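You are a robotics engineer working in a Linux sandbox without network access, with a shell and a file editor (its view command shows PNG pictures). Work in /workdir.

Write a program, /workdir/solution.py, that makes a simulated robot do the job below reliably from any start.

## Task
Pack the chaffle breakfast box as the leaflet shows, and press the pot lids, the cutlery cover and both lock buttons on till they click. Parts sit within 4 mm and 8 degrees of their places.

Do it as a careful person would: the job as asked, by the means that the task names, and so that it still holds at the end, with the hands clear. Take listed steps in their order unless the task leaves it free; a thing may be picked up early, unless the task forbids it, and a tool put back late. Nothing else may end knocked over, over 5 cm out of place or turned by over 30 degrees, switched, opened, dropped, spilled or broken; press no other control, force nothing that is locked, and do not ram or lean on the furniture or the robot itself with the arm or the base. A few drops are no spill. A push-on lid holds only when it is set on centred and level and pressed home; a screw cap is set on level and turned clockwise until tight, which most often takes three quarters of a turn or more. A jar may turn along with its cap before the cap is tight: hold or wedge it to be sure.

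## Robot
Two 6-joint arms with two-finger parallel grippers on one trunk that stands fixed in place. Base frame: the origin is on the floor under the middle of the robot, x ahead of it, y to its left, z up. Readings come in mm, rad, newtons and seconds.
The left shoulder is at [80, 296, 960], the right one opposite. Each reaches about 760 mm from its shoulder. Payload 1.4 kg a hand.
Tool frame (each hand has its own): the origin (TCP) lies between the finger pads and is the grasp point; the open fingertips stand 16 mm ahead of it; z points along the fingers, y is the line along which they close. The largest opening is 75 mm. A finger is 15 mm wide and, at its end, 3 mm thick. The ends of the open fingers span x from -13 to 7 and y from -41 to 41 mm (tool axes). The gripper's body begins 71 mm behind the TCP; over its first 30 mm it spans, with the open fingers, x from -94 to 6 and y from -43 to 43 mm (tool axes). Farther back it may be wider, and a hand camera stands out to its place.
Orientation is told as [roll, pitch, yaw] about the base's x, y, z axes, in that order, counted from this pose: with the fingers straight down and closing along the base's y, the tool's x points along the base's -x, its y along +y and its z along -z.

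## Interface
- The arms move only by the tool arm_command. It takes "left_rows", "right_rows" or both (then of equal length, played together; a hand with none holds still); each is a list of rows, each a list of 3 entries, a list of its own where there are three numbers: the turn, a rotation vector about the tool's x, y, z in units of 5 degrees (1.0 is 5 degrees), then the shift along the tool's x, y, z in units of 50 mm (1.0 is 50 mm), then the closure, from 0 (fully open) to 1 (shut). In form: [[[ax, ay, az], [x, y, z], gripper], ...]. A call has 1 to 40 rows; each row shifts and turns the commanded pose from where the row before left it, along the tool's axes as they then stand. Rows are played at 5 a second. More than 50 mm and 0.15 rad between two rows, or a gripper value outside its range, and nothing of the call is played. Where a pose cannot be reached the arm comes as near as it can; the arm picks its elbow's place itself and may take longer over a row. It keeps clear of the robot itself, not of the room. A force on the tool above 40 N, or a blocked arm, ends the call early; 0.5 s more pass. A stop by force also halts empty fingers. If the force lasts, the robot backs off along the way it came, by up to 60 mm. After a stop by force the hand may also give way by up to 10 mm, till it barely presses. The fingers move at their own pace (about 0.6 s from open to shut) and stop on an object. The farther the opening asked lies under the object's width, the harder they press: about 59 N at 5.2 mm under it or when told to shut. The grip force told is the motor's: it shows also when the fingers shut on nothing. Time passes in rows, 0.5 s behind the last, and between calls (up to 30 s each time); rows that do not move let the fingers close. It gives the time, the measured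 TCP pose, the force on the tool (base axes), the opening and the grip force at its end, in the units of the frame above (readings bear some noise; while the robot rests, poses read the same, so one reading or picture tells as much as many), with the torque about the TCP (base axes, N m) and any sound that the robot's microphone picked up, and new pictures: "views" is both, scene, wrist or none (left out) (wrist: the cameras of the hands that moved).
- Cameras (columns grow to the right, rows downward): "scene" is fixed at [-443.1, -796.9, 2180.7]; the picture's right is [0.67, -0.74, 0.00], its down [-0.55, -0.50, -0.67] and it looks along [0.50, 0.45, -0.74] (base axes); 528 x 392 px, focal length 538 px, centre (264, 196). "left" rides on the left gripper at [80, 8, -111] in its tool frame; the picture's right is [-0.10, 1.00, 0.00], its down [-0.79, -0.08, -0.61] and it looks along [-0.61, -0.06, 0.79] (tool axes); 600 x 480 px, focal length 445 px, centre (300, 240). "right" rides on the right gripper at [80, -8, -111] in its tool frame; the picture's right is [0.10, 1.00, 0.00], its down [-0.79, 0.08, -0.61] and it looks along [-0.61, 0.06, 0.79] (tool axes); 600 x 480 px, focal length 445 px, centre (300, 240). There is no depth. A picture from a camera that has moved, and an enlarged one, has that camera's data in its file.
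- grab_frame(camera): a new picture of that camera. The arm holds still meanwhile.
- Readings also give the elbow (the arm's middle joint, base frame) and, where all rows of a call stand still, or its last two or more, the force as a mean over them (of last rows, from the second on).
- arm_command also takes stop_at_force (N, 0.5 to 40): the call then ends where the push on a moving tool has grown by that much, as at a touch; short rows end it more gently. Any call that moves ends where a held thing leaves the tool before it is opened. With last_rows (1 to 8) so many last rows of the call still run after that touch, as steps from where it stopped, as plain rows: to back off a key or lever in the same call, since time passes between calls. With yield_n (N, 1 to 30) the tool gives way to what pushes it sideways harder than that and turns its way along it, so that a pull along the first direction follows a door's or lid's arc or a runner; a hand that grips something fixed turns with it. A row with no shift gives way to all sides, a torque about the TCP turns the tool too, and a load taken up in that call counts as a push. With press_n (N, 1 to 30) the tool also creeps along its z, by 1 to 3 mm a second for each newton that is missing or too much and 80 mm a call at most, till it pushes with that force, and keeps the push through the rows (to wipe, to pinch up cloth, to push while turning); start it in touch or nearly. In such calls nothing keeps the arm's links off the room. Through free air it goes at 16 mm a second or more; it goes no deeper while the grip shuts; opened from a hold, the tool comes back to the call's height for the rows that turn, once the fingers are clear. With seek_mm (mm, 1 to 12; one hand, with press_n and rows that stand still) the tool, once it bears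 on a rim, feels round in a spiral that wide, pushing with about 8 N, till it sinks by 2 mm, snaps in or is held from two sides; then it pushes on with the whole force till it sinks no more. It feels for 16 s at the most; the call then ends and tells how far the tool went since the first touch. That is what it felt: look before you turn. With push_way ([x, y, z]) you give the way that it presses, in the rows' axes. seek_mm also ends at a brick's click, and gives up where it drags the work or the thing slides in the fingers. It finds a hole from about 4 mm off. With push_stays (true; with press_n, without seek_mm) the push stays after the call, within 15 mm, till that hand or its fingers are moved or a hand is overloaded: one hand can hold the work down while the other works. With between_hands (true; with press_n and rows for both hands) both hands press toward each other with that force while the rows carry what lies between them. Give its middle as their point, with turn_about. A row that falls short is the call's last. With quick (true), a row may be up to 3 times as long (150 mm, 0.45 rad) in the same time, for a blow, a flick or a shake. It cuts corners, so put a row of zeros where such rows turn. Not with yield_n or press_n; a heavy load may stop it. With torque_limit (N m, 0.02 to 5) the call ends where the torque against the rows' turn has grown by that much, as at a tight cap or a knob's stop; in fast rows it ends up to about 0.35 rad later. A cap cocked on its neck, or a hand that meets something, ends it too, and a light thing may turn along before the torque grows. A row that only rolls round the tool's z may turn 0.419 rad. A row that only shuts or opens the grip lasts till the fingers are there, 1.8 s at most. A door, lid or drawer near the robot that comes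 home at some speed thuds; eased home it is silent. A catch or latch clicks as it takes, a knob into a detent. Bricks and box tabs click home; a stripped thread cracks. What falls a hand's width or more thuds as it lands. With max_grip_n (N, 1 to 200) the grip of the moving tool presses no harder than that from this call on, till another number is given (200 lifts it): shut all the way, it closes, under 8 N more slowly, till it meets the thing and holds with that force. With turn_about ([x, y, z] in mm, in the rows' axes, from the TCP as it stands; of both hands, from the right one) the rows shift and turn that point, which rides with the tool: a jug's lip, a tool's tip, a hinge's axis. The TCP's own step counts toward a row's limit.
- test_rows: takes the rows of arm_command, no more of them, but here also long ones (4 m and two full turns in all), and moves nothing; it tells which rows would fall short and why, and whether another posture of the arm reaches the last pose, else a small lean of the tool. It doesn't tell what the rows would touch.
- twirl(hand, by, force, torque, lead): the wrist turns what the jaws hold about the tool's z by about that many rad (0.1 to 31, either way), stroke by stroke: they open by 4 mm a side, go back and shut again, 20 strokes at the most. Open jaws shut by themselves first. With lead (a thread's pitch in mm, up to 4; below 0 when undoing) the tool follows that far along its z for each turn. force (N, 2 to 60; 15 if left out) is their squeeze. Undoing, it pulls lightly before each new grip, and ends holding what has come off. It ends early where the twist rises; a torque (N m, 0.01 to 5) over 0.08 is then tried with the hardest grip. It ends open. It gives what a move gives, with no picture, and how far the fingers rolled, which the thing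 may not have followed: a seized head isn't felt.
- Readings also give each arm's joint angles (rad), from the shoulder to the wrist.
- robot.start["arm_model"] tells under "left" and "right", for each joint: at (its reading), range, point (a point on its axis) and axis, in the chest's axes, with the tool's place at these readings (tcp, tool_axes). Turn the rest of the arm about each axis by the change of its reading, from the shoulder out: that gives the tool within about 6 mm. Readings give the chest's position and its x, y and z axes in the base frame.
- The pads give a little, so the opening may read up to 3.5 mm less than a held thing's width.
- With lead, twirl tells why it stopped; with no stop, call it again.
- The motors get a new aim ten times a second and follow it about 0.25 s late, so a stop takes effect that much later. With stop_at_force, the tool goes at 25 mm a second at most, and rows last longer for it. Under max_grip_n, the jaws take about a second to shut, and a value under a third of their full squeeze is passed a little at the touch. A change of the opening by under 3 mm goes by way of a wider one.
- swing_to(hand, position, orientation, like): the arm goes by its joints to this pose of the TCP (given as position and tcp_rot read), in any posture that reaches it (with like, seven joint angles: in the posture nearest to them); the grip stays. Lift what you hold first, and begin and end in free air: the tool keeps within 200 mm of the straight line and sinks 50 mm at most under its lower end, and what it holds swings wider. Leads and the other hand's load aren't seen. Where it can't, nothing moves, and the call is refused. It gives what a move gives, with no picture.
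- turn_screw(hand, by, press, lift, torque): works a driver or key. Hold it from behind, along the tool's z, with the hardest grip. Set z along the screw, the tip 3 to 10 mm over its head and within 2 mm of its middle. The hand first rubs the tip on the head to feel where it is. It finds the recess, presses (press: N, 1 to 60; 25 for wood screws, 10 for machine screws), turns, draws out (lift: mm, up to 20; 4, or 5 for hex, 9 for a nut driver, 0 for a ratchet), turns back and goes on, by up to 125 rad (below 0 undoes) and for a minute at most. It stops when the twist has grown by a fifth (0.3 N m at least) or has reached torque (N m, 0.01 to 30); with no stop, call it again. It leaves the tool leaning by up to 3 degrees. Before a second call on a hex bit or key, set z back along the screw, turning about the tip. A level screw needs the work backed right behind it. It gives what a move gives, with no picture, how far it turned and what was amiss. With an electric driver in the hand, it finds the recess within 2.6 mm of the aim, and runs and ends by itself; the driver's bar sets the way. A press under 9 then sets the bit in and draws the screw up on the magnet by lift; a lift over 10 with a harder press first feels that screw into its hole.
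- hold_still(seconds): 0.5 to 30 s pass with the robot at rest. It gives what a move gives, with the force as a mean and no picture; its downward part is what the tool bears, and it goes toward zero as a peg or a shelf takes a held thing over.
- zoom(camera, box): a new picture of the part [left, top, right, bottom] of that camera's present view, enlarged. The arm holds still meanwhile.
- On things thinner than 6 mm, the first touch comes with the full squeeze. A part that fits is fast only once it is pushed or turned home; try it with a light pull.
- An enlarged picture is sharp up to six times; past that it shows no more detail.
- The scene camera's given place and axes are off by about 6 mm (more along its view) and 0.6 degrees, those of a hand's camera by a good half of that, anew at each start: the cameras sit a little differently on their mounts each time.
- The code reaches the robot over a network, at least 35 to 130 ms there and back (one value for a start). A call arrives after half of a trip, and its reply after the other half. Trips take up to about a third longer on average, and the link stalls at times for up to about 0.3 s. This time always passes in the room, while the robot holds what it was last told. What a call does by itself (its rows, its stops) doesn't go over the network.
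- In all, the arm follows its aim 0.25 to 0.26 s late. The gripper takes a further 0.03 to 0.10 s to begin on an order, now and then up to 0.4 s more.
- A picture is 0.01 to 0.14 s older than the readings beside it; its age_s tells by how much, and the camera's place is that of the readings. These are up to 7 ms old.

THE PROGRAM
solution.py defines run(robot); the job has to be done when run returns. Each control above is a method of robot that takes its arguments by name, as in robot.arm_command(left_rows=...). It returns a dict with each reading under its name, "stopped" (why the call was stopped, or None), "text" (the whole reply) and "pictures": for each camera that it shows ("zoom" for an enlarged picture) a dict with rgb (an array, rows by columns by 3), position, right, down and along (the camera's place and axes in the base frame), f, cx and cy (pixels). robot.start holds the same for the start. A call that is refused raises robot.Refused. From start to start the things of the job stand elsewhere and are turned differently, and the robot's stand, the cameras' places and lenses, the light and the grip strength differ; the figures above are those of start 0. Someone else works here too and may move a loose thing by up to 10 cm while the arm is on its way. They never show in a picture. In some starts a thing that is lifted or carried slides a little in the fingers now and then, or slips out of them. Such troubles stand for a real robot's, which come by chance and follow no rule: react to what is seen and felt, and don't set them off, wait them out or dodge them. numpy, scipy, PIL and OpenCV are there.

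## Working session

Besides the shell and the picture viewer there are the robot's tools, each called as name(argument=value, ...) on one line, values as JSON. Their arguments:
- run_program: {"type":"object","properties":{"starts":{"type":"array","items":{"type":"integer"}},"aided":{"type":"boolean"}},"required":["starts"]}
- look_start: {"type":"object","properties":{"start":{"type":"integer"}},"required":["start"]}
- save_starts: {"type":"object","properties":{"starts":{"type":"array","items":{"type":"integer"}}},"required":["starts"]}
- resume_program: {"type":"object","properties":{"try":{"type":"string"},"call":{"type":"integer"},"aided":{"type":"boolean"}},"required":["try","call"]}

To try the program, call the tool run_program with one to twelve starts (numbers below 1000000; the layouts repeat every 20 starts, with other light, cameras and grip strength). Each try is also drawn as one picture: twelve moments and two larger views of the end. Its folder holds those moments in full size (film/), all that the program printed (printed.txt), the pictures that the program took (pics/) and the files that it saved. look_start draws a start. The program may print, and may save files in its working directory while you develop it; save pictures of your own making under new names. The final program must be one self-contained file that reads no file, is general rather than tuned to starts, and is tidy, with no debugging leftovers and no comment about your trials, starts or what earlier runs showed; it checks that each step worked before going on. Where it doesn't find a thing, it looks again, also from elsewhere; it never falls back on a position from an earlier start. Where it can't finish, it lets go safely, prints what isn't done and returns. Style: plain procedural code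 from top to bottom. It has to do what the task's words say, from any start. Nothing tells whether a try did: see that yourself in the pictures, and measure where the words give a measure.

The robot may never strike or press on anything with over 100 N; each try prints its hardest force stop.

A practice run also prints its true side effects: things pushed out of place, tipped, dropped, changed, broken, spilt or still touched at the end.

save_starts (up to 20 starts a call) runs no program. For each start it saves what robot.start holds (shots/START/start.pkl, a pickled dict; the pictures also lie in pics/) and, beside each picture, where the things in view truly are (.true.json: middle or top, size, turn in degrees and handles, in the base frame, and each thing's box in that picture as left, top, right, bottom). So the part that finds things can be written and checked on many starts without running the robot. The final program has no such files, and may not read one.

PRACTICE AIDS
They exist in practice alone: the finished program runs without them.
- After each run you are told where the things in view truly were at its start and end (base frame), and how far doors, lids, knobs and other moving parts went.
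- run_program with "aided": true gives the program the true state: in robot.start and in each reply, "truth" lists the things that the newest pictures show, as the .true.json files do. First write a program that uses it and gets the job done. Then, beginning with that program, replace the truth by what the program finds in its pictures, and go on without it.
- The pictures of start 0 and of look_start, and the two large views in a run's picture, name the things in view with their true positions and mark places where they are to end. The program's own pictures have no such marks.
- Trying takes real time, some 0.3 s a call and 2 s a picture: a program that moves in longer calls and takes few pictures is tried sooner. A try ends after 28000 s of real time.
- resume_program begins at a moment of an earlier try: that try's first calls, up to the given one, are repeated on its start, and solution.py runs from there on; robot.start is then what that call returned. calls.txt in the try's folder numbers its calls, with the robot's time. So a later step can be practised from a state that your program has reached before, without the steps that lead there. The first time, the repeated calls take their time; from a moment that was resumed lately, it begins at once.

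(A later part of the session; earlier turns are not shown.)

```bash
cd /workdir; sed -n 1,290p src/j_handling.py
```

```text
# ---------------------------------------------------------------- handling a part

SQUEEZE = {'sausage': 25, 'chaffle': 25, 'syrup pot': 35, 'cheese pot': 35}
ENTRY = {'long divider': 58, 'short divider': 58, 'sausage': 9, 'ice pack': 58, 'chaffle': 15, 'syrup pot': 7, 'cheese pot': 7,
         'pot lid': 9, 'lid': 16, 'button': 11, 'fork': 13, 'spoon': 13, 'cover': 10}
TIP = (0, 0, FINGERTIP)
PRESSED = ('pot lid', 'button', 'cover')
PRESSING = 18.                     # so far below a touch, the stretched arm presses with a few newtons
NUDGES = np.array(sorted(itertools.product(range(-4, 5), (-1.5, 0, 1.5), range(-5, 3)), key=lambda v: norm(np.multiply(v, [1, 2, 1]))))


def hands_for(pose):
    return [hand for hand in SIDE if norm((pose[:3, 3] - shoulder(hand))[:2]) < 800]


def hover_over(hand, tool, least, maps):
    """The lowest pose, at least so far above a tool pose, in which the hand and its load are clear of everything."""
    tools = shift(z=np.r_[np.arange(least, 135, 8), np.arange(least, 0, -8)]) @ tool
    q = solve_joints(hand, tools)
    good = np.flatnonzero(joint_room(hand, q) > 0.005)
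    if not len(good):
        return links(hand, raised(hand, solve_joints(hand, tool, 0.9999), least))[6]
    return tools[good[np.minimum(headroom(hand, q[good], maps), 4).argmax()]]


def rise(hand, least=HOVER, speed=90.):
    glide(hand, hover_over(hand, tool_pose(hand), least, relief()), speed)


def lower(hand, goal, heights, point=(0, 0, 0)):
    """Goes down by way of heights above a pose until something is in the way; tells how far above the pose it ends.

    Where the tool stays behind, it is asked once more, since that may be the joints' friction alone.
    """
    for height in heights:
        for beyond in (0, 3):
            slide(hand, shift(z=height - beyond) @ goal, 40. if height > 0 else 25.)
            left = (apply(tool_pose(hand), [point]) - apply(goal, [point]))[0, 2]
            if left < max(height, -1) + 4.5:
                break
        if left > height + 5.5:
            break
    return left


def press(hand, goal, point, heard):
    """Pushes a point that rides with the tool down, harder and harder, until there has been a new click; tells how high it stays.

    The push then ends without a pull, which would undo the click.
    """
    arm, aside = ARMS[hand], np.zeros(3)
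    for force in (6, 11, 16, 21, 26):
        spot = apply(tool_pose(hand), [point])[0]
        miss = spot - apply(goal, [point])[0]
        aside = aside - 0.5 * miss * [1, 1, 0]
        q = solve_joints(hand, shift(*aside[:2], miss[2]) @ goal)
        if joint_room(hand, q) < 0 or norm(miss[:2]) > 6 or WORLD['heard'] > heard:
            break
        torques = joint_screws(hand, links(hand, q)).T @ np.r_[0, 0, -force, np.cross(spot, [0, 0, -force])]
        aim = np.clip(read_joints(hand, q) + arm['sag'] + torques / STIFFNESS + STICTION * np.tanh(torques / 500), LOW, HIGH)
        if norm((links(hand, aim)[6] - links(hand, arm['q'])[6])[:3, 3]) > 80:
            break
        send(hand, in_rows(hand, [arm['aim'], aim], 0.15), rest=1)
    left = (apply(tool_pose(hand), [point]) - apply(goal, [point]))[0, 2]
    slide(hand, shift(z=-1.5) @ tool_pose(hand))
    return left


def touch_top(part):
    """Sets the shut fingertips on top of a part; returns the hand and its tool's pose, which is none if no hand gets there."""
    top, maps = centre_of(part) + [0, 0, KINDS[part['kind']]['size'][2] / 2], relief()
    tools = screw(RANDOM.normal(size=(2000, 6)) * [0, 0, 0, 0.3, 0.3, 0]) @ about(2, RANDOM.uniform(0, 2 * np.pi, 2000)) @ about(1, np.pi)
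    tools = shift(*top) @ tools @ shift(z=-FINGERTIP)
    marks = {hand: rate(hand, shift(z=6) @ tools, 0., 0., maps, HOVER) for hand in SIDE}
    hand = max(marks, key=lambda h: marks[h].max())
    if not np.isfinite(marks[hand].max()):
        return hand, None
    tool = tools[marks[hand].argmax()]
    grip(hand, 0)
    travel(hand, solve_joints(hand, hover_over(hand, tool, 25, maps)), maps)
    settle(hand, shift(z=8) @ tool, 1., 4, point=TIP)
    lower(hand, tool, (-3,), TIP)
    return hand, tool


def press_home(part):
    """Presses on top of a part with the shut fingertips; tells whether it clicked."""
    heard = WORLD['heard']
    hand, tool = touch_top(part)
    if tool is not None:
        press(hand, tool, TIP, heard)
        rise(hand)
    return WORLD['heard'] > heard


def shove(part, way, slack):
    """Draws a part that leaves no room for fingers along the box's floor, with the fingertips pressed on it; returns the hand.

    The hand goes farther by so many mm of slack, which the arm takes up before the part moves.
    """
    hand, tool = touch_top(part)
    if tool is not None:
        slide(hand, shift(z=-10) @ tool, 20.)
        start, aim, gone = apply(tool_pose(hand), [TIP])[0], np.zeros(3), np.zeros(3)
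        for _ in range(3):
            aim += 0.9 * (way + slack * unit(way) - gone)
            slide(hand, shift(*aim[:2], -10) @ tool, 20.)
            gone = apply(tool_pose(hand), [TIP])[0] - start
        slide(hand, shift(z=4) @ tool_pose(hand), 20.)
        follow(part, shift(*0.5 * way) @ part['pose'])
        rise(hand, 40)
    return hand


def attach(hand, part, grips, grasp):
    """Notes that a hand holds a part; of the turns that leave the part alike, it is taken to be upright to the hand."""
    grasps = grasp @ KINDS[part['kind']]['alike']
    part.update(hand=hand, on=None, grasp=grasps[grasps[:, 2, 2].round(3).argmin()], which=grips['which'][0], width=grips['width'][0], seen=False)
    ARMS[hand]['part'] = part


def let_go(hand, spare):
    """Opens the fingers so much wider than their part; where something is in their way, they ease off from it."""
    part = ARMS[hand]['part']
    update_held()
    grip(hand, part['width'] + spare)
    if ARMS[hand]['opening'] < min(part['width'] + spare, FULL_OPENING) - 1.2:
        grip(hand, ARMS[hand]['opening'] - 1)
    ARMS[hand]['part'] = part['hand'] = None


def in_hand(part):
    """The grip in which a part is held, as a table of one."""
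    return dict(which=np.array([part['which']]), grip=inverse(part['grasp'])[None], width=np.array([part['width']]), mark=np.zeros(1))


def feels(hand, width):
    """Whether the shut fingers have something of about this width between them."""
    return ARMS[hand]['opening'] > max(width - 8, 0.9)


def check_hold(part):
    """Gives the part up for lost unless it is felt between the fingers."""
    hand = part['hand']
    if not feels(hand, part['width']):
        let_go(hand, 15)
        part['lost'] = True
        raise Setback(f'the {part["kind"]} is not in the {hand} hand')


def last_look(hand, part, tool, maps):
    """Finds a part anew from close to a tool pose; returns what leads from the hand's computed pose to its true one.

    A fair fit is trusted only after the part has been looked for from elsewhere.
    """
    views, base = [look_ahead(hand, part, hover_over(hand, tool, HOVER, maps), maps)], part.get('on')
    loose = 1.5 if part['pose'][2, 3] > TABLE + 1.5 and not base or part['kind'] in ('chaffle', 'sausage') else 0.5
    warps, supports = observe(views, bearers(base) + [(part, resting(part, 3, 3, loose))])
    part['doubted'] = not part.get('doubted') and not supports[-1] > (0.55 if base or part['kind'] in ('box', 'cheese pot') else 0.72)
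    if part['doubted'] or supports[-1] < 0.42:
        lowest(part)['lost'] = part['lost'] = True
        raise Setback(f'the {part["kind"]} is not where it was')
    return warps[hand]


def tip_in(hand, part, pose, grips, maps):
    """Closes slanting fingers while they draw back, so that a part tips about its foot and comes to lie between them.

    The pose is the part's as the arm reckons. Returns the tool's new pose, its pose on the part and the slant that is left;
    none if there is no room.
    """
    name, start, count = part['kind'], tool_pose(hand), 2000
    moves = RANDOM.normal(size=(count, 6)) * [8, 0, 10, 0.1, 0.2, 0.1] * RANDOM.choice([0.3, 1], (count, 1))
    tools, poses, along = start @ screw(moves * [0, 0, 0, 1, 1, 1]), np.tile(np.eye(4), (count, 1, 1)), grips['grip'][0, 0, 3]
    across = tools[:, :3, 1] * np.sign(start[:3, 1] @ pose[:3, 1])
    level = unit(np.cross(across, [0, 0, 1]))
    poses[:, :3] = np.stack([level, across, np.cross(level, across), apply(pose, [[along, 0, 0]]) - along * level], -1)
    poses[:, 2, 3] += abs(across[:, 2]) * grips['width'][0] / 2
    tools[:, :3, 3] = apply(poses, [grips['grip'][0, :3, 3]])[:, 0] + moves[:, :3] @ start[:3, :3].T
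    holds = shape_grips(name, np.zeros(count, int), inverse(poses) @ tools)
    tools = poses @ holds['grip']
    marks = holds['mark'] + np.minimum(backing(name, holds['grip']), 45) / 10 - norm(unscrew(inverse(start) @ tools) / [40, 40, 40, 0.4, 0.4, 0.4])
    marks[(comfort(hand, tools) < 0.05) | (clearance(tools, holds['width'], maps) < 2)] = -np.inf
    if not np.isfinite(marks.max()):
        return None
    grip(hand, ARMS[hand]['opening'], 15)
    for _ in range(2):
        with contextlib.suppress(Setback):
            slide(hand, tools[marks.argmax()], 25., closing=max((1 - ARMS[hand]['closure']) * FULL_OPENING - grips['width'][0] - 6, 0))
    return tools[marks.argmax()], holds['grip'][marks.argmax()], np.zeros(6)


def grab(hand, part, grips):
    """Brings the fingers round a part, after a last look at it, and shuts them; returns the part's pose in the hand."""
    name, maps = part['kind'], relief()
    tool, opening = (v[0, 0] for v in taking(part, maps)['tools'](grips, grips['take']))
    on_part, before, width, span = inverse(part['pose']) @ tool, centre_of(part), grips['width'][0], grips['span'][0]
    grip(hand, opening)
    warp = last_look(hand, part, tool, maps)
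    nudges, maps = on_part @ shift(*NUDGES.T * (1 if KINDS[name]['size'][2] > 40 else 0.3)), relief()
    serves = (comfort(hand, inverse(warp) @ part['pose'] @ nudges) > 0) & (clearance(part['pose'] @ nudges, np.full(len(nudges), opening), maps) > 0)
    if not serves.any() or norm(centre_of(part) - before) > 25:
        raise Setback(f'the {name} has shifted')
    on_part = nudges[serves.argmax()]
    goal = inverse(warp) @ part['pose'] @ on_part
    hover = hover_over(hand, goal, HOVER, maps)
    if norm(unscrew(inverse(tool_pose(hand)) @ hover) * [1, 1, 1, 100, 100, 100]) > 10:
        travel(hand, solve_joints(hand, hover), maps)
    depth = max(apply(part['pose'], KINDS[name]['hull'])[:, 2].max() - apply(goal, fingers(opening))[:, 2].min(), 0)
    if settle(hand, shift(z=min(depth + 4, HOVER)) @ goal, 1.2, 3)[2] > 6 or lower(hand, goal, np.linspace(depth, 0, int(depth / 14) + 2)[1:]) > 5:
        ARMS[hand]['shunned'].append(goal)
        glide(hand, shift(z=max((tool_pose(hand) - hover)[2, 3] + 25, 0)) @ hover, 60.)
        check_around(part)
        raise Setback(f'the fingers met something beside the {name}')
    settle(hand, goal, 1., 3, 30.)
    turn = unscrew(inverse(grips['grip'][0]) @ grips['tool'][0])
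    if name in ('chaffle', 'ice pack') and abs(goal[2, 1]) > 0.25 and part['pose'][2, 2] > 0.98 and not part.get('on'):
        goal, on_part, turn = tip_in(hand, part, goal @ inverse(on_part), grips, relief([part])) or (goal, on_part, turn)
    grip(hand, 0, min(SQUEEZE.get(name, 200), 200 if grips['sound'][0] else 15))
    turn = turn * np.clip((span - ARMS[hand]['opening']) / max(span - width - 2, 0.1), 0, 1)
    grasp = screw(unscrew(inverse(tool_pose(hand)) @ goal) * [1, 0, 1, 0, 1, 0]) @ screw(turn) @ inverse(on_part)
    pushed = lowest(part) if lowest(part)['kind'] == 'stand' else part
    follow(pushed, upright(tool_pose(hand) @ grasp @ inverse(part['pose']), centre_of(part)) @ pushed['pose'])
    if not feels(hand, width) or ARMS[hand]['opening'] > span + (2.5 if grips['sound'][0] else 5):
        ARMS[hand]['shunned'].append(goal)
        grip(hand, opening)
        raise Setback(f'the fingers did not shut on the {name}')
    attach(hand, part, grips, grasp)
    return grasp


def upright(move, point):
    """What is left of a move if a point keeps its height and only turns about the vertical count."""
    return shift(*apply(move, [point])[0, :2], 0) @ about(2, unscrew(move)[5]) @ shift(*-point[:2], 0)


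def lift_out(hand, part, sound):
    """Lifts a part that has been grabbed. One that has to turn into the fingers is held lightly until it hangs free."""
    if not sound:
        slide(hand, hover_over(hand, tool_pose(hand), 30 if 'divider' in part['kind'] else 12, [WORLD['fixtures']]), 30.)
        grip(hand, 0, SQUEEZE.get(part['kind'], 40))
    rise(hand, HOVER if sound else 25, 60.)
    check_hold(part)
    part['seen'] = find_in_hand(part, [take(hand)])


def drag(hand, tool, load, pose):
    """Draws what the hand holds over the table, which brings a load to a pose, and lets go."""
    handle = ARMS[hand]['part']
    before = handle['pose']
    try:
        slide(hand, shift(z=1) @ tool, 45.)
        settle(hand, tool, 1.5, 2, 30.)
    finally:
        let_go(hand, 12)
        handle['pose'] = before
        follow(load, pose)
    rise(hand)


def overturn(stand, most):
    """By what angle the stand is turned farther than so many degrees from its place."""
    turn = heading(inverse(stand['place']) @ stand['pose'])
    return turn - np.clip(turn, -most * DEG, most * DEG)


def stand_move(hand, stand, part, most):
    """The best pose to which the hand can draw the stand by the divider that it holds, and the tool's pose there.

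    It brings a part within easier reach, and leaves the stand near its place and turned by so many degrees at most.
    """
    handle, middle, start = ARMS[hand]['part'], centre_of(stand)[:2], tool_pose(hand)
    ahead, turn = RANDOM.uniform([0, -1], [1, 1], (2500, 2)).T * RANDOM.choice([0.4, 1], 2500)
    ahead[:100], turn[0] = 0, 0
    across = stand['pose'][:2, 1] * np.sign(stand['pose'][:2, 1] @ (shoulder(hand)[:2] - middle))
    ways = (about(2, 0.3 * turn)[:, :2, :2] @ across) * 45 * ahead[:, None]
    moves = shift(*(middle + ways).T, 0) @ about(2, 0.6 * turn) @ shift(*-middle, 0)
    away, strayed = (moves @ part['pose'])[:, :2, 3] - shoulder(hand)[:2], unscrew(inverse(stand['place']) @ moves @ stand['pose'])
    askew = np.arccos(np.minimum(abs((unit(away) * (moves @ part['pose'])[:, :2, 0]).sum(1)), 1))
    worth = -np.maximum(norm(away), 490) / 25 - 2 * askew * np.clip((norm(away) - 500) / 80, 0, 1) - 0.2 * abs(turn)
    worth -= np.maximum(norm(strayed[:, :2]) - 38, 0) + np.maximum(abs(strayed[:, 5]) / DEG - most, 0)
    cloud, maps = with_riders(stand)['cloud'], relief([stand, *riders(stand)])
    for share in (1, 0.75, 0.5, 0.25):
        some = np.flatnonzero(np.isfinite(worth))
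        between = start @ screw(share * unscrew(inverse(start) @ moves[some] @ start))
        free = above(shift(z=3) @ between @ inverse(start) @ stand['pose'], cloud, maps[1]) > 0
        free &= (comfort(hand, between) > 0) & (comfort(hand, shift(z=HOVER * (share == 1)) @ between) > 0)
        free[free] = clearance(shift(z=2) @ between[free], np.full(free.sum(), handle['width'] + 12 * (share == 1)), maps) > 0
```

```bash
cd /workdir; sed -n 290,540p src/j_handling.py
```

```text
        free[free] = clearance(shift(z=2) @ between[free], np.full(free.sum(), handle['width'] + 12 * (share == 1)), maps) > 0
        worth[some[~free]] = -np.inf
    move = moves[worth.argmax()]
    return move @ stand['pose'], move @ start


def fetch(part):
    """Turns the stand with a far divider toward the arm and draws it nearer."""
    stand, maps = part['on'], relief()
    options = [(hand, handle, picks(hand, handle, maps)) for handle in riders(stand) for hand in hands_for(handle['pose'])]
    hand, handle, grips = max(options, key=lambda option: top_mark(option[2]))
    if not len(grips['mark']):
        raise Setback(f'no hand can get hold of the {part["kind"]}')
    grab(hand, handle, some_of(grips, [0]))
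    handle['on'] = stand
    if ARMS[hand]['opening'] < grips['width'][0] + 3:
        grip(hand, 0)
    pose, tool = stand_move(hand, stand, part, 22 + abs(overturn(stand, 22)) / DEG)
    drag(hand, tool, stand, pose)
    look_for(stand)


def leaning_tools(away, count):
    """Tool poses that lean the way the arm reaches, with the lowest of the shut fingertips at the origin."""
    yaw, lean, roll = RANDOM.uniform([-0.6, 0.3, -2.1], [0.6, 1.3, 2.1], (count, 3)).T
    tools = about(2, np.arctan2(away[1], away[0]) + yaw) @ about(1, -lean) @ about(2, roll) @ about(1, np.pi)
    tips = apply(tools, finger_corners(1, FINGER[:1]))
    return shift(*-tips[..., :2].mean(1).T, -tips[..., 2].min(1)) @ tools


def sweeps(part, away, count=30000):
    """Strokes through the end of a part, which swing that end toward the arm."""
    tools, points = leaning_tools(away, count), apply(part['pose'], KINDS[part['kind']]['hull'])
    beyond, gap, height, course = RANDOM.uniform([4, 9, 3, 0.3], [20, 22, 28, 0.8], (count, 4)).T
    ahead, top = unit(tools[:, :2, 2]), points[:, 2].max() - TABLE
    sideways = ahead[:, ::-1] * [-1, 1] * RANDOM.choice([-1, 1], (count, 1))
    corners = points[((sideways - 0.3 * ahead) @ points[:, :2].T).argmin(1), :2]
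    ways = np.cos(course)[:, None] * sideways - np.sin(course)[:, None] * ahead
    tools = shift(*(corners + beyond[:, None] * ahead - gap[:, None] * ways).T, TABLE + height) @ tools
    touch, lever = (height - beyond * tools[:, 2, 2] / norm(tools[:, :2, 2])) / top, (centre_of(part)[:2] - corners) @ away
    worth = np.minimum(beyond, 14) / 3 - 5 * touch - 3 * ways @ away + np.minimum(lever, 5) / 6 - 6
    serves = (touch < 0.75) & ((tools[:, :2, 0] * sideways).sum(1) > -0.05) & (ways @ away < -0.2)
    return dict(tool=tools, way=np.c_[ways * (gap + 80)[:, None], 0 * gap], push=0 * gap, gain=0 * gap + 5 * (1 - (part['pose'][:2, 0] @ away) ** 2),
                mark=np.where(serves, worth, -np.inf))


def excess(poses):
    """By how many mm a lying part is too far for a grip; it may be farther where it lies along the arm's reach."""
    aways = [poses[..., :2, 3] - shoulder(hand)[:2] for hand in SIDE]
    return np.min([norm(away) - 510 - 130 * (unit(away) * poses[..., :2, 0]).sum(-1) ** 2 for away in aways], 0)


def pulls(part, away, count=40000):
    """Strokes that hook the fingertips over the far edge of a part and draw it toward the arm; one that stands tips over that way."""
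    tools, heights, middle = leaning_tools(away, count), np.zeros(MAP_SIZE, np.float32), part['pose'] @ shift(*KINDS[part['kind']]['middle'])
    stamp(heights, solids_of([part]))
    aside, beyond, course, length = RANDOM.uniform([-12, 8, -0.7, 40], [12, 26, 0.7, 170], (count, 4)).T
    ahead, stands = unit(tools[:, :2, 2]), middle[2, 2] > 0.9
    spots = middle[:2, 3] + aside[:, None] * ahead[:, ::-1] * [-1, 1]
    inside = (heights[cells(spots[:, None] + np.arange(50)[:, None] * ahead[:, None])] > heights.max() - 4).sum(1)
    ways = -(about(2, course)[:, :2, :2] @ ahead[..., None])[..., 0] * (60 if stands else length[:, None])
    gain = 12 * abs(unit(ways) @ middle[:2, 1]) if stands else (excess(middle) - excess(shift(*ways.T, 0) @ middle)) / 15
    worth = np.minimum(beyond, 20) / 3 - 8 * tools[:, 2, 2] - abs(aside) / 8 - 5 * course ** 2 - 8
    return dict(tool=shift(*(spots + (inside + beyond)[:, None] * ahead).T, heights.max() + 4) @ tools, way=np.c_[ways, 0 * course],
                push=np.full(count, PRESSING + 4), gain=gain, mark=np.where(inside > 0, worth, -np.inf))


def best_stroke(hand, part, away):
    """The stroke that brings a part nearest, cut short where something is in the way."""
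    strokes, maps, options = together(pulls(part, away), sweeps(part, away)), relief([part]), []
    strokes['mark'] = rate(hand, strokes['tool'], 0., strokes['mark'], relief(), 25)
    strokes, lanes = best_of(strokes), np.where(WORLD['table'], maps[1], 2 * TABLE)
    for share in np.linspace(0.1, 1, 10):
        moves = shift(*strokes['way'].T * share)
        tools, poses = moves @ strokes['tool'], shift(z=4) @ moves @ part['pose']
        free = (comfort(hand, tools) > 0) & (clearance(shift(z=-strokes['push'] / 5) @ tools, np.zeros(len(tools)), maps) > 0)
        strokes = some_of(strokes, free & ((above(poses, KINDS[part['kind']]['cloud'], lanes) > 0) | (norm(moves[:, :3, 3]) < 35)))
        options.append({**strokes, 'way': strokes['way'] * share, 'mark': strokes['mark'] + strokes['gain'] * share})
    options = together(*options)
    return best_of(some_of(options, norm(options['way']) > 30), 1)


def draw_near(part):
    """Brings a part that is too far for a grip nearer, with a stroke of the shut fingertips."""
    hand = min(SIDE, key=lambda h: norm(centre_of(part) - shoulder(h)))
    away, before, maps = unit((centre_of(part) - shoulder(hand))[:2]), centre_of(part), relief()
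    stroke = best_stroke(hand, part, away)
    if not len(stroke['mark']):
        raise Setback(f'no hand can get at the {part["kind"]}')
    tool, way, push = stroke['tool'][0], stroke['way'][0], -stroke['push'][0] * np.r_[0.35 * away, 1]
    grip(hand, 0)
    warp = last_look(hand, part, tool, maps)
    tool = inverse(warp) @ shift(*centre_of(part) - before) @ tool
    travel(hand, solve_joints(hand, hover_over(hand, tool, 25, maps)), maps)
    settle(hand, tool, 1.5, 3, point=TIP)
    part['lost'] = True
    for move in (push, way + push, way + push * [1, 1, 0] - 8 * unit(way) + [0, 0, 4]):
        slide(hand, shift(*move) @ tool, 30.)
    rise(hand, 60)
    follow(part, shift(*0.7 * way) @ part['pose'])
    look_for(part)
    part['lost'] = False


def turn_back(hand, part):
    """Turns the stand back toward its place by its last divider, and lifts that out."""
    stand, grips = part['on'], picks(hand, part, relief())
    maps, middle = relief([stand, part]), centre_of(stand)[:2]
    for share in (1, 0.8, 0.5, 0.25):
        tools = shift(*middle, 0) @ about(2, -share * overturn(stand, 24)) @ shift(*-middle, 0) @ part['pose'] @ grips['grip']
        grips = best_of({**grips, 'mark': grips['mark'] + 3 * (comfort(hand, tools) > 0.1) * (clearance(tools, grips['width'] + 12, maps) > 0)})
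    grab(hand, part, some_of(grips, [0]))
    stand['pose'], tool = stand_move(hand, stand, part, 24)
    slide(hand, shift(z=1) @ tool, 45.)
    settle(hand, tool, 1.5, 2, 30.)
    lift_out(hand, part, grips['sound'][0])


def hand_over(part, plan):
    """Passes a part to the other hand."""
    giver, name, grips = part['hand'], part['kind'], plan['taken']
    taker, maps, width, back = OTHER[giver], relief(), grips['width'][0], backing(name, grips['grip'][0])
    grip(taker, width + 18)
    travel(giver, solve_joints(giver, plan['pose'] @ inverse(part['grasp'])), maps)
    travel(taker, solve_joints(taker, plan['pose'] @ grips['grip'][0] @ shift(z=-back - 30)), maps, rest=1)
    views, before = [take(giver), take(taker)], inverse(part['grasp'])
    check_hold(part)
    find_in_hand(part, views)
    warps, _ = observe(views, [(part, gripped(part))])
    if norm(unscrew(part['grasp'] @ before) * [1, 1, 1, 30, 30, 30]) > 6:
        raise Setback(f'the {name} has slid in the fingers')
    goal = inverse(warps[taker]) @ warps[giver] @ part['pose'] @ grips['grip'][0]
    there = all(norm(settle(taker, goal @ shift(z=-way), 1.2, 4, 40.)) < 4 for way in (back, 0))
    if there:
        grip(taker, 0, SQUEEZE.get(name, 200))
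    if not there or not feels(taker, width) or ARMS[taker]['opening'] > width + 5:
        grip(taker, width + 18)
        withdraw(taker, back + 30)
        raise Setback(f'the {taker} hand did not get the {name}')
    back = backing(name, inverse(part['grasp']))
    let_go(giver, 14)
    attach(taker, part, grips, inverse(grips['grip'][0]))
    withdraw(giver, back + 30)
    travel(giver, home(giver), maps)
    check_hold(part)


def withdraw(hand, way):
    """Goes back along the fingers, so far or as far as the arm can."""
    tools = tool_pose(hand) @ shift(z=-np.arange(way, 0, -5))
    slide(hand, tools[(joint_room(hand, solve_joints(hand, tools)) > 0).argmax()], 80.)


def way_down(part, task):
    """The best way of setting a part down as it is held, in a table that is empty if there is none."""
    best = with_task(part['hand'], in_hand(part), task, more=6)
    if len(best['mark']):
        best = together(best, with_task(part['hand'], in_hand(part), task, best['leave'], more=4))
    return best_of(best, 1)


def look_at_both(hand, part, busy):
    """Pictures of a part from both hands; if it is held, also of where it will be at the given joint angles."""
    update_held()
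    cloud = KINDS[part['kind']]['cloud']
    cloud = cloud[::len(cloud) // 20 + 1]
    spots = np.vstack([apply(links(hand, q)[6] @ part['grasp'], cloud) for q in busy] if part['hand'] else [apply(part['pose'], cloud)])
    return watch(OTHER[hand], spots + [0, 0, 1], busy, around(part)) + [take(hand)]


def roll_to_wall(hand, part, tool):
    """Rolls the ice pack from a tool pose till its foot is at the box's wall, from where it falls clear of the divider's guide."""
    top = apply(part['grasp'], [[0, 0, 50]])[0]
    pivot = shift(*apply(tool, [top])[0]) @ about(2, heading(WORLD['box']['pose']))
    with contextlib.suppress(Setback):
        settle(hand, pivot @ about(0, 4 * DEG) @ inverse(pivot) @ tool, 1., 2, 25., top)


def ease_off_guide(part, seat):
    """Pinches an ice pack that has caught on the divider's guide and lets it fall anew; returns the hand that did it."""
    maps, box = relief(), WORLD['box']
    hand, grips = max(((hand, picks(hand, part, maps)) for hand in SIDE), key=lambda option: top_mark(option[1]))
    if not len(grips['mark']):
        part['lost'] = True
        raise Setback('no hand can get hold of the ice pack')
    grab(hand, part, some_of(grips, [0]))
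    roll_to_wall(hand, part, shift(z=2) @ tool_pose(hand))
    let_go(hand, 4)
    part.update(pose=box['pose'] @ seat, on=box, seat=seat)
    rise(hand, 40)
    return hand


def set_down(part, task, way, base=None):
    """Sets a held part down: into a seat on a base, or on the table."""
    hand, name = part['hand'], part['kind']
    pose, drop = task['poses'](way)[0], task['drop'](way)[0]
    seat = inverse(base['pose']) @ pose if base else pose
    entry = max(ENTRY[name] if base else 0, drop)
    maps, heard = relief(), WORLD['heard']
    tool = shift(z=drop) @ pose @ inverse(part['grasp'])
    travel(hand, solve_joints(hand, hover_over(hand, tool, max(task['lift'] - drop, 10), maps)), maps, rest=1)
    for attempt in range(6):
        before = inverse(part['grasp'])
        both = base or attempt or not part['seen']
        views = look_at_both(hand, part, [true_joints(hand), solve_joints(hand, tool)]) if both else [take(hand)]
        check_hold(part)
        part['seen'] = find_in_hand(part, views, 0.85 if attempt else 0.7)
        if not part['seen'] and base and attempt:
            part['astray'] = True
            raise Setback(f'the {name} is not to be seen in the hand')
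        warps, supports = observe(views, bearers(base) + [(part, gripped(part))])
        if base and np.max(supports[:2 if base['kind'] == 'lid' else 1]) < 0.4:
            WORLD['box']['lost'] = True
            raise Setback('the box is not where it was')
        slid = norm(unscrew(part['grasp'] @ before) * [1, 1, 1, 40, 40, 40]) > 5
        goal = inverse(warps[hand]) @ (base['pose'] if base else np.eye(4)) @ seat @ inverse(part['grasp'])
        if comfort(hand, shift(z=drop) @ goal) < 0 or slid and not np.isfinite(task['judge'](hand, in_hand(part), way)).all():
            raise Setback(f'the {name} has slid in the fingers')
        goal = shift(*RANDOM.normal(size=2) * 0.4 * max(attempt - 1, 0)) @ goal
        point = apply(part['grasp'], [KINDS[name]['middle']])[0]
        off = (apply(tool_pose(hand), [point]) - apply(goal, [point]))[0]
        if base and norm(off[:2]) > 2.5 and off[2] > entry + 8:
            settle(hand, shift(z=off[2]) @ goal, 2., 3, 50., point)
        settle(hand, shift(z=entry + 4) @ goal, 0.6 if base else 2., 9, 50., point)
        end = drop if drop > 0.5 else -3.5
        heights = [h for h in (entry - 2, entry - 7, *np.linspace(entry - 7, end, int(entry / 16) + 2)[1:-1]) if h > end + 2] + [end]
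        left = lower(hand, goal, heights, point)
        if name in PRESSED and base and (left < entry - 4 or attempt):
            left = press(hand, goal, point, heard) - 1
        if left < (drop + 3 if base else 7) or WORLD['heard'] > heard and name in PRESSED:
            break
        glide(hand, hover_over(hand, goal, max(entry + 10, left + 10, task['lift']), maps), 60.)
        if attempt and not base and part['seen']:
            stamp(WORLD['fixtures'], moved(pose, [solid(block(-25, 25, -25, 25, 0, left))]))
            raise Setback(f'something is in the way of the {name}')
    else:
        rise(hand, 10)
        raise Setback(f'the {name} does not go in')
    if name == 'ice pack' and base:
        roll_to_wall(hand, part, shift(z=drop) @ goal)
    elif drop <= 0.5 and not (name in PRESSED and base):
        slide(hand, shift(z=(tool_pose(hand) - goal)[2, 3]) @ goal)
    let_go(hand, RELEASE.get(name, 4) if base else 10)
    part.update(pose=(base['pose'] if base else np.eye(4)) @ seat, on=base, seat=seat, clicked=False)
    rise(hand, max(40, TABLE + RIM + 8 - apply(tool_pose(hand), [TIP])[0, 2]) if base else 40)
    part['clicked'] = WORLD['heard'] > heard
```

```bash
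cd /workdir; cp dev/core.py solution.py; rm -rf /tmp/src_037; cp -r src /tmp/src_037
```

```text
(no output)
```

run_program(starts=[128,137,120,122,123,124,125,127])

```text
start 128: the program ran to its end; ended at 318 s after 220 calls; force stops 0; side effects: none; picture: runs/037_start128/film.png
truly, at the start (base frame, mm): breakfast box middle [553.0, 3.0, 778.0], turned -87.0 degrees; long divider middle [653.0, 276.0, 775.0], turned -84.0 degrees; short divider middle [621.0, 272.0, 775.0], turned -84.0 degrees; short divider middle [589.0, 269.0, 775.0], turned -84.0 degrees; ice pack middle [775.0, 154.0, 766.0], turned 62.0 degrees; chaffle half middle [485.0, 393.0, 772.0], turned 136.0 degrees; chaffle half middle [465.0, 251.0, 770.0], turned -101.0 degrees; chaffle half middle [775.0, 309.0, 763.0], turned 61.0 degrees; chaffle half middle [332.0, 158.0, 763.0], turned 86.0 degrees; sausage link middle [349.0, 470.0, 750.0], turned 88.0 degrees; sausage link middle [359.0, 337.0, 750.0], turned 90.0 degrees; syrup pot middle [414.0, -23.0, 759.0], turned 101.0 degrees; cream cheese pot middle [335.0, -33.0, 759.0], turned 56.0 degrees; breakfast box lid middle [598.0, -300.0, 748.0], turned -90.0 degrees; travel fork middle [322.0, -370.0, 744.0], turned -86.0 degrees; travel spoon middle [386.0, -310.0, 744.0], turned -84.0 degrees
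truly, at the end (base frame, mm): breakfast box middle [488.0, 35.0, 778.0], turned -87.0 degrees; long divider middle [653.0, 276.0, 775.0], turned -84.0 degrees; short divider middle [621.0, 272.0, 775.0], turned -84.0 degrees; short divider middle [589.0, 269.0, 775.0], turned -84.0 degrees; ice pack middle [775.0, 154.0, 766.0], turned 62.0 degrees; chaffle half middle [485.0, 393.0, 772.0], turned 136.0 degrees; chaffle half middle [465.0, 251.0, 770.0], turned -101.0 degrees; chaffle half middle [775.0, 309.0, 763.0], turned 61.0 degrees; sausage link middle [349.0, 470.0, 750.0], turned 88.0 degrees; sausage link middle [359.0, 337.0, 750.0], turned 90.0 degrees; syrup pot middle [371.0, 241.0, 759.0], turned 143.0 degrees; cream cheese pot middle [387.0, -456.0, 759.0], turned -10.0 degrees; breakfast box lid middle [598.0, -300.0, 748.0], turned -90.0 degrees; travel fork middle [322.0, -370.0, 744.0], turned -86.0 degrees; travel spoon middle [386.0, -310.0, 744.0], turned -84.0 degrees; pot lid middle [557.0, 416.0, 745.0], turned 159.0 degrees
trying again at 168 s, because the fingers met something beside the syrup pot
trying again at 282 s, because the box is not where it was
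trying again at 312 s, because the left arm stopped: out of reach
trying again at 312 s, because no free way for the left arm
trying again at 312 s, because no free way for the left arm
trying again at 312 s, because no free way for the left arm
trying again at 312 s, because no free way for the left arm
trying again at 312 s, because no free way for the left arm
trying again at 312 s, because no free way for the left arm
stopped, because no free way for the left arm
packed: 
not done: long divider, short divider, short divider, sausage, sausage, ice pack, chaffle, chaffle, chaffle, chaffle, syrup pot, cheese pot, pot lid, pot lid, lid, button, button, fork, spoon, cover

start 137: the program ran to its end; ended at 1243 s after 938 calls; force stops 0; side effects: none; picture: runs/037_start137/film.png
truly, at the start (base frame, mm): breakfast box middle [532.0, -162.0, 778.0], turned 89.0 degrees; long divider middle [614.0, 127.0, 775.0], turned -88.0 degrees; short divider middle [582.0, 126.0, 775.0], turned -88.0 degrees; short divider middle [550.0, 125.0, 775.0], turned -88.0 degrees; ice pack middle [514.0, 249.0, 766.0], turned -177.0 degrees; chaffle half middle [497.0, 118.0, 763.0], turned 104.0 degrees; chaffle half middle [630.0, 296.0, 763.0], turned -129.0 degrees; chaffle half middle [785.0, 160.0, 763.0], turned -132.0 degrees; chaffle half middle [651.0, 6.0, 763.0], turned -169.0 degrees; sausage link middle [518.0, 335.0, 750.0], turned -117.0 degrees; sausage link middle [417.0, 357.0, 750.0], turned -127.0 degrees; syrup pot middle [280.0, 231.0, 759.0], turned -40.0 degrees; cream cheese pot middle [390.0, -7.0, 759.0], turned -96.0 degrees; breakfast box lid middle [548.0, -450.0, 748.0], turned -90.0 degrees; travel fork middle [344.0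, -500.0, 744.0], turned -81.0 degrees; travel spoon middle [275.0, -473.0, 744.0], turned 83.0 degrees
truly, at the end (base frame, mm): breakfast box middle [427.0, -84.0, 778.0], turned 95.0 degrees; breakfast box lid middle [427.0, -84.0, 810.0], turned 96.0 degrees; travel fork middle [415.0, -85.0, 811.0], turned 96.0 degrees; travel spoon middle [275.0, -473.0, 744.0], turned 83.0 degrees; cutlery cover middle [417.0, -476.0, 746.0], turned -87.0 degrees; lock button middle [438.0, -207.0, 815.0], turned 151.0 degrees; sausage board middle [373.0, 257.0, 744.0], turned -88.0 degrees; linen caddy middle [503.0, 610.0, 771.0], turned -90.0 degrees
trying again at 736 s, because the chaffle does not go in
trying again at 896 s, because the left arm stopped: out of reach
trying again at 1102 s, because the right arm stopped: stopped in row 1 (right hand): the held thing left the tool; the commanded pose is now the measured one
trying again at 1125 s, because the fingers did not shut on the fork
trying again at 1141 s, because the fingers did not shut on the fork
trying again at 1153 s, because the fingers did not shut on the fork
trying again at 1169 s, because the fingers did not shut on the fork
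trying again at 1180 s, because the fingers did not shut on the fork
trying again at 1191 s, because the fingers did not shut on the fork
trying again at 1210 s, because the fingers did not shut on the fork
trying again at 1222 s, because the fingers did not shut on the fork
stopped, because the fingers did not shut on the fork
packed: long divider 0.5 mm/0 deg, short divider 1.2 mm/1 deg, short divider 1.5 mm/1 deg, lid 0.2 mm/0 deg, ice pack 1.2 mm/1 deg, cheese pot 1.4 mm/0 deg, syrup pot 0.5 mm/0 deg, pot lid clicked, pot lid clicked, button clicked, button clicked, chaffle 2.1 mm/0 deg, chaffle 2.1 mm/0 deg, chaffle 2.0 mm/0 deg, chaffle 1.9 mm/0 deg, sausage 3.0 mm/0 deg, sausage 1.8 mm/2 deg
not done: fork, spoon, cover

start 120: the program ran to its end; ended at 1217 s after 872 calls; force stops 0; side effects: none; picture: runs/037_start120/film.png
truly, at the start (base frame, mm): breakfast box middle [571.0, 8.0, 778.0], turned -94.0 degrees; long divider middle [729.0, 254.0, 775.0], turned -118.0 degrees; short divider middle [701.0, 269.0, 775.0], turned -118.0 degrees; short divider middle [673.0, 285.0, 775.0], turned -118.0 degrees; ice pack middle [613.0, 460.0, 766.0], turned -78.0 degrees; chaffle half middle [434.0, 163.0, 768.0], turned 118.0 degrees; chaffle half middle [551.0, 385.0, 763.0], turned -179.0 degrees; chaffle half middle [555.0, 273.0, 746.0], turned -71.0 degrees; chaffle half middle [333.0, 328.0, 763.0], turned 76.0 degrees; sausage link middle [375.0, 517.0, 750.0], turned -45.0 degrees; sausage link middle [688.0, 450.0, 750.0], turned 55.0 degrees; syrup pot middle [364.0, -37.0, 759.0], turned 80.0 degrees; cream cheese pot middle [437.0, 53.0, 759.0], turned 82.0 degrees; breakfast box lid middle [595.0, -306.0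, 748.0], turned -89.0 degrees; travel fork middle [400.0, -338.0, 744.0], turned -94.0 degrees; travel spoon middle [340.0, -366.0, 744.0], turned -82.0 degrees
truly, at the end (base frame, mm): breakfast box middle [420.0, -69.0, 778.0], turned -94.0 degrees; breakfast box lid middle [420.0, -68.0, 810.0], turned -94.0 degrees; travel fork middle [432.0, -69.0, 811.0], turned -94.0 degrees; travel spoon middle [409.0, -65.0, 811.0], turned -94.0 degrees; cutlery cover middle [420.0, -68.0, 816.0], turned -94.0 degrees; lock button middle [427.0, 54.0, 815.0], turned -147.0 degrees; lock button middle [412.0, -192.0, 815.0], turned 131.0 degrees; sausage board middle [425.0, 418.0, 744.0], turned -97.0 degrees; toast rack middle [458.0, 237.0, 751.0], turned -84.0 degrees
packed: long divider 0.6 mm/0 deg, short divider 1.4 mm/1 deg, short divider 0.8 mm/0 deg, lid 0.1 mm/0 deg, ice pack 3.5 mm/0 deg, cover clicked, cheese pot 0.5 mm/0 deg, syrup pot 0.1 mm/0 deg, fork 0.6 mm/0 deg, pot lid clicked, pot lid clicked, button clicked, button clicked, chaffle 2.8 mm/0 deg, chaffle 1.5 mm/1 deg, chaffle 1.4 mm/1 deg, chaffle 2.0 mm/0 deg, sausage 2.0 mm/1 deg, sausage 2.0 mm/4 deg, spoon 2.9 mm/0 deg
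the job is done

start 122: the program ran to its end; ended at 1077 s after 847 calls; force stops 0; side effects: none; picture: runs/037_start122/film.png
truly, at the start (base frame, mm): breakfast box middle [563.0, -110.0, 778.0], turned -90.0 degrees; long divider middle [745.0, 158.0, 775.0], turned -79.0 degrees; short divider middle [713.0, 152.0, 775.0], turned -79.0 degrees; short divider middle [682.0, 146.0, 775.0], turned -79.0 degrees; ice pack middle [675.0, 291.0, 766.0], turned 119.0 degrees; chaffle half middle [401.0, 253.0, 769.0], turned -141.0 degrees; chaffle half middle [328.0, 308.0, 763.0], turned 79.0 degrees; chaffle half middle [332.0, 146.0, 763.0], turned 100.0 degrees; chaffle half middle [753.0, 307.0, 763.0], turned 61.0 degrees; sausage link middle [485.0, 367.0, 759.0], turned 43.0 degrees; sausage link middle [506.0, 239.0, 750.0], turned 178.0 degrees; syrup pot middle [431.0, 16.0, 759.0], turned -121.0 degrees; cream cheese pot middle [387.0, -48.0, 759.0], turned -85.0 degrees; breakfast box lid middle [598.0, -400.0, 748.0], turned -90.0 degrees; travel fork middle [370.0, -448.0, 744.0], turned -118.0 degrees; travel spoon middle [383.0, -189.0, 744.0], turned 9.0 degrees
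truly, at the end (base frame, mm): breakfast box middle [409.0, -71.0, 778.0], turned -91.0 degrees; breakfast box lid middle [409.0, -72.0, 810.0], turned -90.0 degrees; travel fork middle [421.0, -71.0, 811.0], turned -90.0 degrees; travel spoon middle [398.0, -71.0, 811.0], turned -91.0 degrees; cutlery cover middle [409.0, -72.0, 816.0], turned -90.0 degrees; lock button middle [411.0, 52.0, 815.0], turned -86.0 degrees; sausage board middle [453.0, 319.0, 744.0], turned -107.0 degrees; linen caddy middle [553.0, 660.0, 771.0], turned -90.0 degrees
packed: long divider 2.2 mm/0 deg, short divider 1.5 mm/0 deg, short divider 1.4 mm/0 deg, lid 0.2 mm/0 deg, ice pack 1.7 mm/3 deg, cover clicked, cheese pot 0.5 mm/0 deg, syrup pot 1.8 mm/1 deg, fork 0.6 mm/0 deg, pot lid clicked, pot lid clicked, button clicked, button clicked, chaffle 1.9 mm/1 deg, chaffle 2.1 mm/0 deg, chaffle 1.0 mm/1 deg, chaffle 1.5 mm/0 deg, sausage 2.1 mm/0 deg, sausage 1.6 mm/0 deg, spoon 0.8 mm/0 deg
the job is done

start 123: the program ran to its end; ended at 1193 s after 1135 calls; force stops 0; side effects: none; picture: runs/037_start123/film.png
truly, at the start (base frame, mm): breakfast box middle [556.0, -47.0, 778.0], turned -89.0 degrees; long divider middle [636.0, 182.0, 775.0], turned -103.0 degrees; short divider middle [605.0, 190.0, 775.0], turned -103.0 degrees; short divider middle [574.0, 197.0, 775.0], turned -103.0 degrees; ice pack middle [790.0, 367.0, 766.0], turned 100.0 degrees; chaffle half middle [499.0, 343.0, 763.0], turned 91.0 degrees; chaffle half middle [364.0, 101.0, 763.0], turned 10.0 degrees; chaffle half middle [403.0, 443.0, 763.0], turned -21.0 degrees; chaffle half middle [361.0, 357.0, 769.0], turned 173.0 degrees; sausage link middle [343.0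, 296.0, 750.0], turned -7.0 degrees; sausage link middle [545.0, 420.0, 750.0], turned 101.0 degrees; syrup pot middle [362.0, -127.0, 759.0], turned 49.0 degrees; cream cheese pot middle [370.0, 42.0, 759.0], turned 81.0 degrees; breakfast box lid middle [598.0, -350.0, 748.0], turned -90.0 degrees; travel fork middle [398.0, -430.0, 744.0], turned -94.0 degrees; travel spoon middle [331.0, -376.0, 744.0], turned -92.0 degrees
truly, at the end (base frame, mm): breakfast box middle [425.0, -68.0, 778.0], turned -89.0 degrees; long divider middle [427.0, -68.0, 771.0], turned 1.0 degrees; short divider middle [472.0, -13.0, 771.0], turned -89.0 degrees; short divider middle [501.0, 112.0, 745.0], turned 176.0 degrees; ice pack middle [790.0, 367.0, 766.0], turned 100.0 degrees; chaffle half middle [499.0, 343.0, 763.0], turned 91.0 degrees; chaffle half middle [364.0, 101.0, 763.0], turned 10.0 degrees; chaffle half middle [403.0, 443.0, 763.0], turned -21.0 degrees; chaffle half middle [361.0, 357.0, 769.0], turned 173.0 degrees; sausage link middle [343.0, 296.0, 750.0], turned -7.0 degrees; sausage link middle [545.0, 420.0, 750.0], turned 101.0 degrees; syrup pot middle [388.0, -288.0, 759.0], turned 141.0 degrees; cream cheese pot middle [462.0, -471.0, 759.0], turned -11.0 degrees; breakfast box lid middle [598.0, -350.0, 748.0], turned -90.0 degrees; travel fork middle [398.0, -430.0, 744.0], turned -94.0 degrees; travel spoon middle [331.0, -376.0, 744.0], turned -92.0 degrees
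trying again at 236 s, because the button is not where it was
trying again at 557 s, because the short divider does not go in
trying again at 633 s, because the short divider does not go in
trying again at 700 s, because the short divider does not go in
trying again at 761 s, because the short divider does not go in
trying again at 830 s, because the short divider does not go in
trying again at 893 s, because the short divider does not go in
trying again at 964 s, because the short divider does not go in
trying again at 1032 s, because the short divider does not go in
trying again at 1099 s, because the short divider does not go in
stopped, because the short divider does not go in
packed: long divider 1.0 mm/0 deg, short divider 1.8 mm/0 deg
not done: short divider, sausage, sausage, ice pack, chaffle, chaffle, chaffle, chaffle, syrup pot, cheese pot, pot lid, pot lid, lid, button, button, fork, spoon, cover

start 124: the program ran to its end; ended at 1255 s after 990 calls; force stops 0; side effects: none; picture: runs/037_start124/film.png
truly, at the start (base frame, mm): breakfast box middle [558.0, 10.0, 778.0], turned -90.0 degrees; long divider middle [660.0, 260.0, 775.0], turned -90.0 degrees; short divider middle [628.0, 260.0, 775.0], turned -90.0 degrees; short divider middle [596.0, 260.0, 775.0], turned -90.0 degrees; ice pack middle [808.0, 367.0, 766.0], turned -125.0 degrees; chaffle half middle [395.0, 144.0, 768.0], turned 68.0 degrees; chaffle half middle [524.0, 374.0, 763.0], turned 72.0 degrees; chaffle half middle [751.0, 248.0, 763.0], turned -61.0 degrees; chaffle half middle [492.0, 500.0, 763.0], turned 20.0 degrees; sausage link middle [341.0, 378.0, 750.0], turned 39.0 degrees; sausage link middle [628.0, 472.0, 750.0], turned 172.0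 degrees; syrup pot middle [343.0, 257.0, 759.0], turned -134.0 degrees; cream cheese pot middle [325.0, -85.0, 759.0], turned -162.0 degrees; breakfast box lid middle [598.0, -300.0, 748.0], turned -90.0 degrees; travel fork middle [399.0, -410.0, 744.0], turned -170.0 degrees; travel spoon middle [348.0, -263.0, 744.0], turned -80.0 degrees
truly, at the end (base frame, mm): breakfast box middle [443.0, -18.0, 778.0], turned -89.0 degrees; breakfast box lid middle [443.0, -17.0, 810.0], turned -89.0 degrees; travel fork middle [456.0, -18.0, 811.0], turned -89.0 degrees; travel spoon middle [431.0, -17.0, 811.0], turned -89.0 degrees; cutlery cover middle [443.0, -17.0, 816.0], turned 91.0 degrees; lock button middle [441.0, 105.0, 815.0], turned 118.0 degrees; lock button middle [445.0, -141.0, 815.0], turned -143.0 degrees; sausage board middle [438.0, 395.0, 744.0], turned -90.0 degrees; toast rack middle [455.0, 223.0, 751.0], turned -87.0 degrees; divider stand middle [599.0, 256.0, 752.0], turned -72.0 degrees
trying again at 496 s, because the ice pack is not to be seen in the hand
trying again at 1016 s, because the button is not where it was
trying again at 1066 s, because the button is not where it was
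trying again at 1193 s, because the cover is not where it was
packed: long divider 0.5 mm/0 deg, short divider 1.6 mm/0 deg, short divider 0.6 mm/1 deg, lid 0.1 mm/0 deg, ice pack 1.8 mm/0 deg, cover clicked, cheese pot 0.8 mm/0 deg, syrup pot 1.0 mm/0 deg, fork 1.0 mm/0 deg, pot lid clicked, pot lid clicked, button clicked, button clicked, chaffle 1.2 mm/1 deg, chaffle 1.4 mm/0 deg, chaffle 1.6 mm/1 deg, chaffle 1.4 mm/1 deg, sausage 1.5 mm/2 deg, sausage 1.1 mm/0 deg, spoon 1.2 mm/0 deg
the job is done

start 125: the program ran to its end; ended at 1237 s after 885 calls; force stops 0; side effects: none; picture: runs/037_start125/film.png
truly, at the start (base frame, mm): breakfast box middle [584.0, -93.0, 778.0], turned -84.0 degrees; long divider middle [708.0, 158.0, 775.0], turned -91.0 degrees; short divider middle [676.0, 158.0, 775.0], turned -91.0 degrees; short divider middle [644.0, 159.0, 775.0], turned -91.0 degrees; ice pack middle [606.0, 343.0, 766.0], turned 87.0 degrees; chaffle half middle [317.0, 174.0, 763.0], turned -92.0 degrees; chaffle half middle [579.0, 121.0, 763.0], turned 120.0 degrees; chaffle half middle [422.0, 209.0, 749.0], turned -29.0 degrees; chaffle half middle [534.0, 355.0, 763.0], turned 128.0 degrees; sausage link middle [690.0, 373.0, 750.0], turned -33.0 degrees; sausage link middle [340.0, 320.0, 750.0], turned 34.0 degrees; syrup pot middle [400.0, -28.0, 759.0], turned 178.0 degrees; cream cheese pot middle [401.0, -87.0, 759.0], turned 97.0 degrees; breakfast box lid middle [595.0, -403.0, 748.0], turned -89.0 degrees; travel fork middle [394.0, -466.0, 744.0], turned -83.0 degrees; travel spoon middle [333.0, -470.0, 744.0], turned 103.0 degrees
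truly, at the end (base frame, mm): breakfast box middle [430.0, -67.0, 778.0], turned -79.0 degrees; breakfast box lid middle [431.0, -67.0, 810.0], turned -79.0 degrees; travel fork middle [442.0, -65.0, 811.0], turned -79.0 degrees; travel spoon middle [419.0, -68.0, 811.0], turned -78.0 degrees; cutlery cover middle [431.0, -67.0, 816.0], turned -78.0 degrees; lock button middle [454.0, -187.0, 815.0], turned 5.0 degrees; lock button middle [406.0, 54.0, 815.0], turned -168.0 degrees; sausage board middle [437.0, 292.0, 744.0], turned -91.0 degrees; linen caddy middle [553.0, 660.0, 771.0], turned -90.0 degrees; toast rack middle [441.0, 123.0, 751.0], turned -94.0 degrees
trying again at 226 s, because the box is not where it was
trying again at 404 s, because the short divider sits askew
packed: long divider 1.0 mm/0 deg, short divider 1.6 mm/0 deg, short divider 0.7 mm/1 deg, lid 0.4 mm/0 deg, ice pack 2.0 mm/0 deg, cover clicked, cheese pot 0.7 mm/0 deg, syrup pot 0.8 mm/0 deg, fork 0.8 mm/0 deg, pot lid clicked, pot lid clicked, button clicked, button clicked, chaffle 1.0 mm/1 deg, chaffle 0.9 mm/0 deg, chaffle 1.9 mm/1 deg, chaffle 1.3 mm/0 deg, sausage 1.2 mm/1 deg, sausage 0.8 mm/0 deg, spoon 0.9 mm/0 deg
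the job is done

start 127: the program ran to its end; ended at 1598 s after 1040 calls; force stops 0; side effects: bb box on the floor; bb half3 on the floor; bb link0 on the floor; bb lid on the floor; bb rack was pushed out of place; picture: runs/037_start127/film.png
truly, at the start (base frame, mm): breakfast box middle [564.0, -3.0, 778.0], turned -88.0 degrees; long divider middle [631.0, 238.0, 775.0], turned -65.0 degrees; short divider middle [602.0, 225.0, 775.0], turned -65.0 degrees; short divider middle [573.0, 211.0, 775.0], turned -65.0 degrees; ice pack middle [716.0, 284.0, 766.0], turned 117.0 degrees; chaffle half middle [333.0, 170.0, 763.0], turned -95.0 degrees; chaffle half middle [346.0, 308.0, 763.0], turned -109.0 degrees; chaffle half middle [466.0, 391.0, 772.0], turned 110.0 degrees; chaffle half middle [529.0, 431.0, 763.0], turned -82.0 degrees; sausage link middle [397.0, 465.0, 759.0], turned -3.0 degrees; sausage link middle [692.0, 484.0, 750.0], turned -10.0 degrees; syrup pot middle [407.0, 12.0, 759.0], turned -124.0 degrees; cream cheese pot middle [462.0, -184.0, 759.0], turned -87.0 degrees; breakfast box lid middle [598.0, -300.0, 748.0], turned -90.0 degrees; travel fork middle [389.0, -342.0, 744.0], turned -90.0 degrees; travel spoon middle [326.0, -350.0, 744.0], turned -93.0 degrees
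truly, at the end (base frame, mm): chaffle half middle [103.0, 565.0, 6.0], turned -72.0 degrees; chaffle half middle [147.0, 585.0, 6.0], turned 93.0 degrees; sausage link middle [106.0, 284.0, 10.0], turned -149.0 degrees; breakfast box lid middle [59.0, 390.0, 12.0], turned -38.0 degrees; travel fork middle [389.0, -342.0, 744.0], turned -90.0 degrees; travel spoon middle [326.0, -350.0, 744.0], turned -93.0 degrees; cutlery cover middle [460.0, -330.0, 746.0], turned -90.0 degrees; lock button middle [429.0, -466.0, 747.0], turned 85.0 degrees; lock button middle [306.0, 401.0, 747.0], turned 98.0 degrees; sausage board middle [421.0, 433.0, 744.0], turned -89.0 degrees; toast rack middle [399.0, 314.0, 751.0], turned -81.0 degrees; divider stand middle [602.0, 225.0, 752.0], turned -65.0 degrees
trying again at 676 s, because the cheese pot is not where it was
trying again at 874 s, because the button is not where it was
trying again at 920 s, because the right arm stopped: stopped in row 3 (right hand): the held thing left the tool; the commanded pose is now the measured one
trying again at 951 s, because the box is not where it was
trying again at 1024 s, because the box is not to be seen
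trying again at 1098 s, because the box is not to be seen
trying again at 1172 s, because the box is not to be seen
trying again at 1244 s, because the box is not to be seen
trying again at 1313 s, because the box is not to be seen
trying again at 1384 s, because the box is not to be seen
stopped, because the box is not to be seen
trying again at 1502 s, because something is in the way of the button
packed: long divider 2.9 mm/0 deg, short divider 0.6 mm/0 deg, short divider 1.1 mm/0 deg, lid 1.1 mm/0 deg, ice pack 2.9 mm/0 deg, cheese pot 1.0 mm/0 deg, syrup pot 1.3 mm/0 deg, pot lid clicked, pot lid clicked, chaffle 3.2 mm/1 deg, chaffle 1.6 mm/0 deg, chaffle 1.6 mm/0 deg, chaffle 1.7 mm/1 deg, sausage 2.3 mm/0 deg, sausage 2.7 mm/0 deg
not done: button, button, fork, spoon, cover
```

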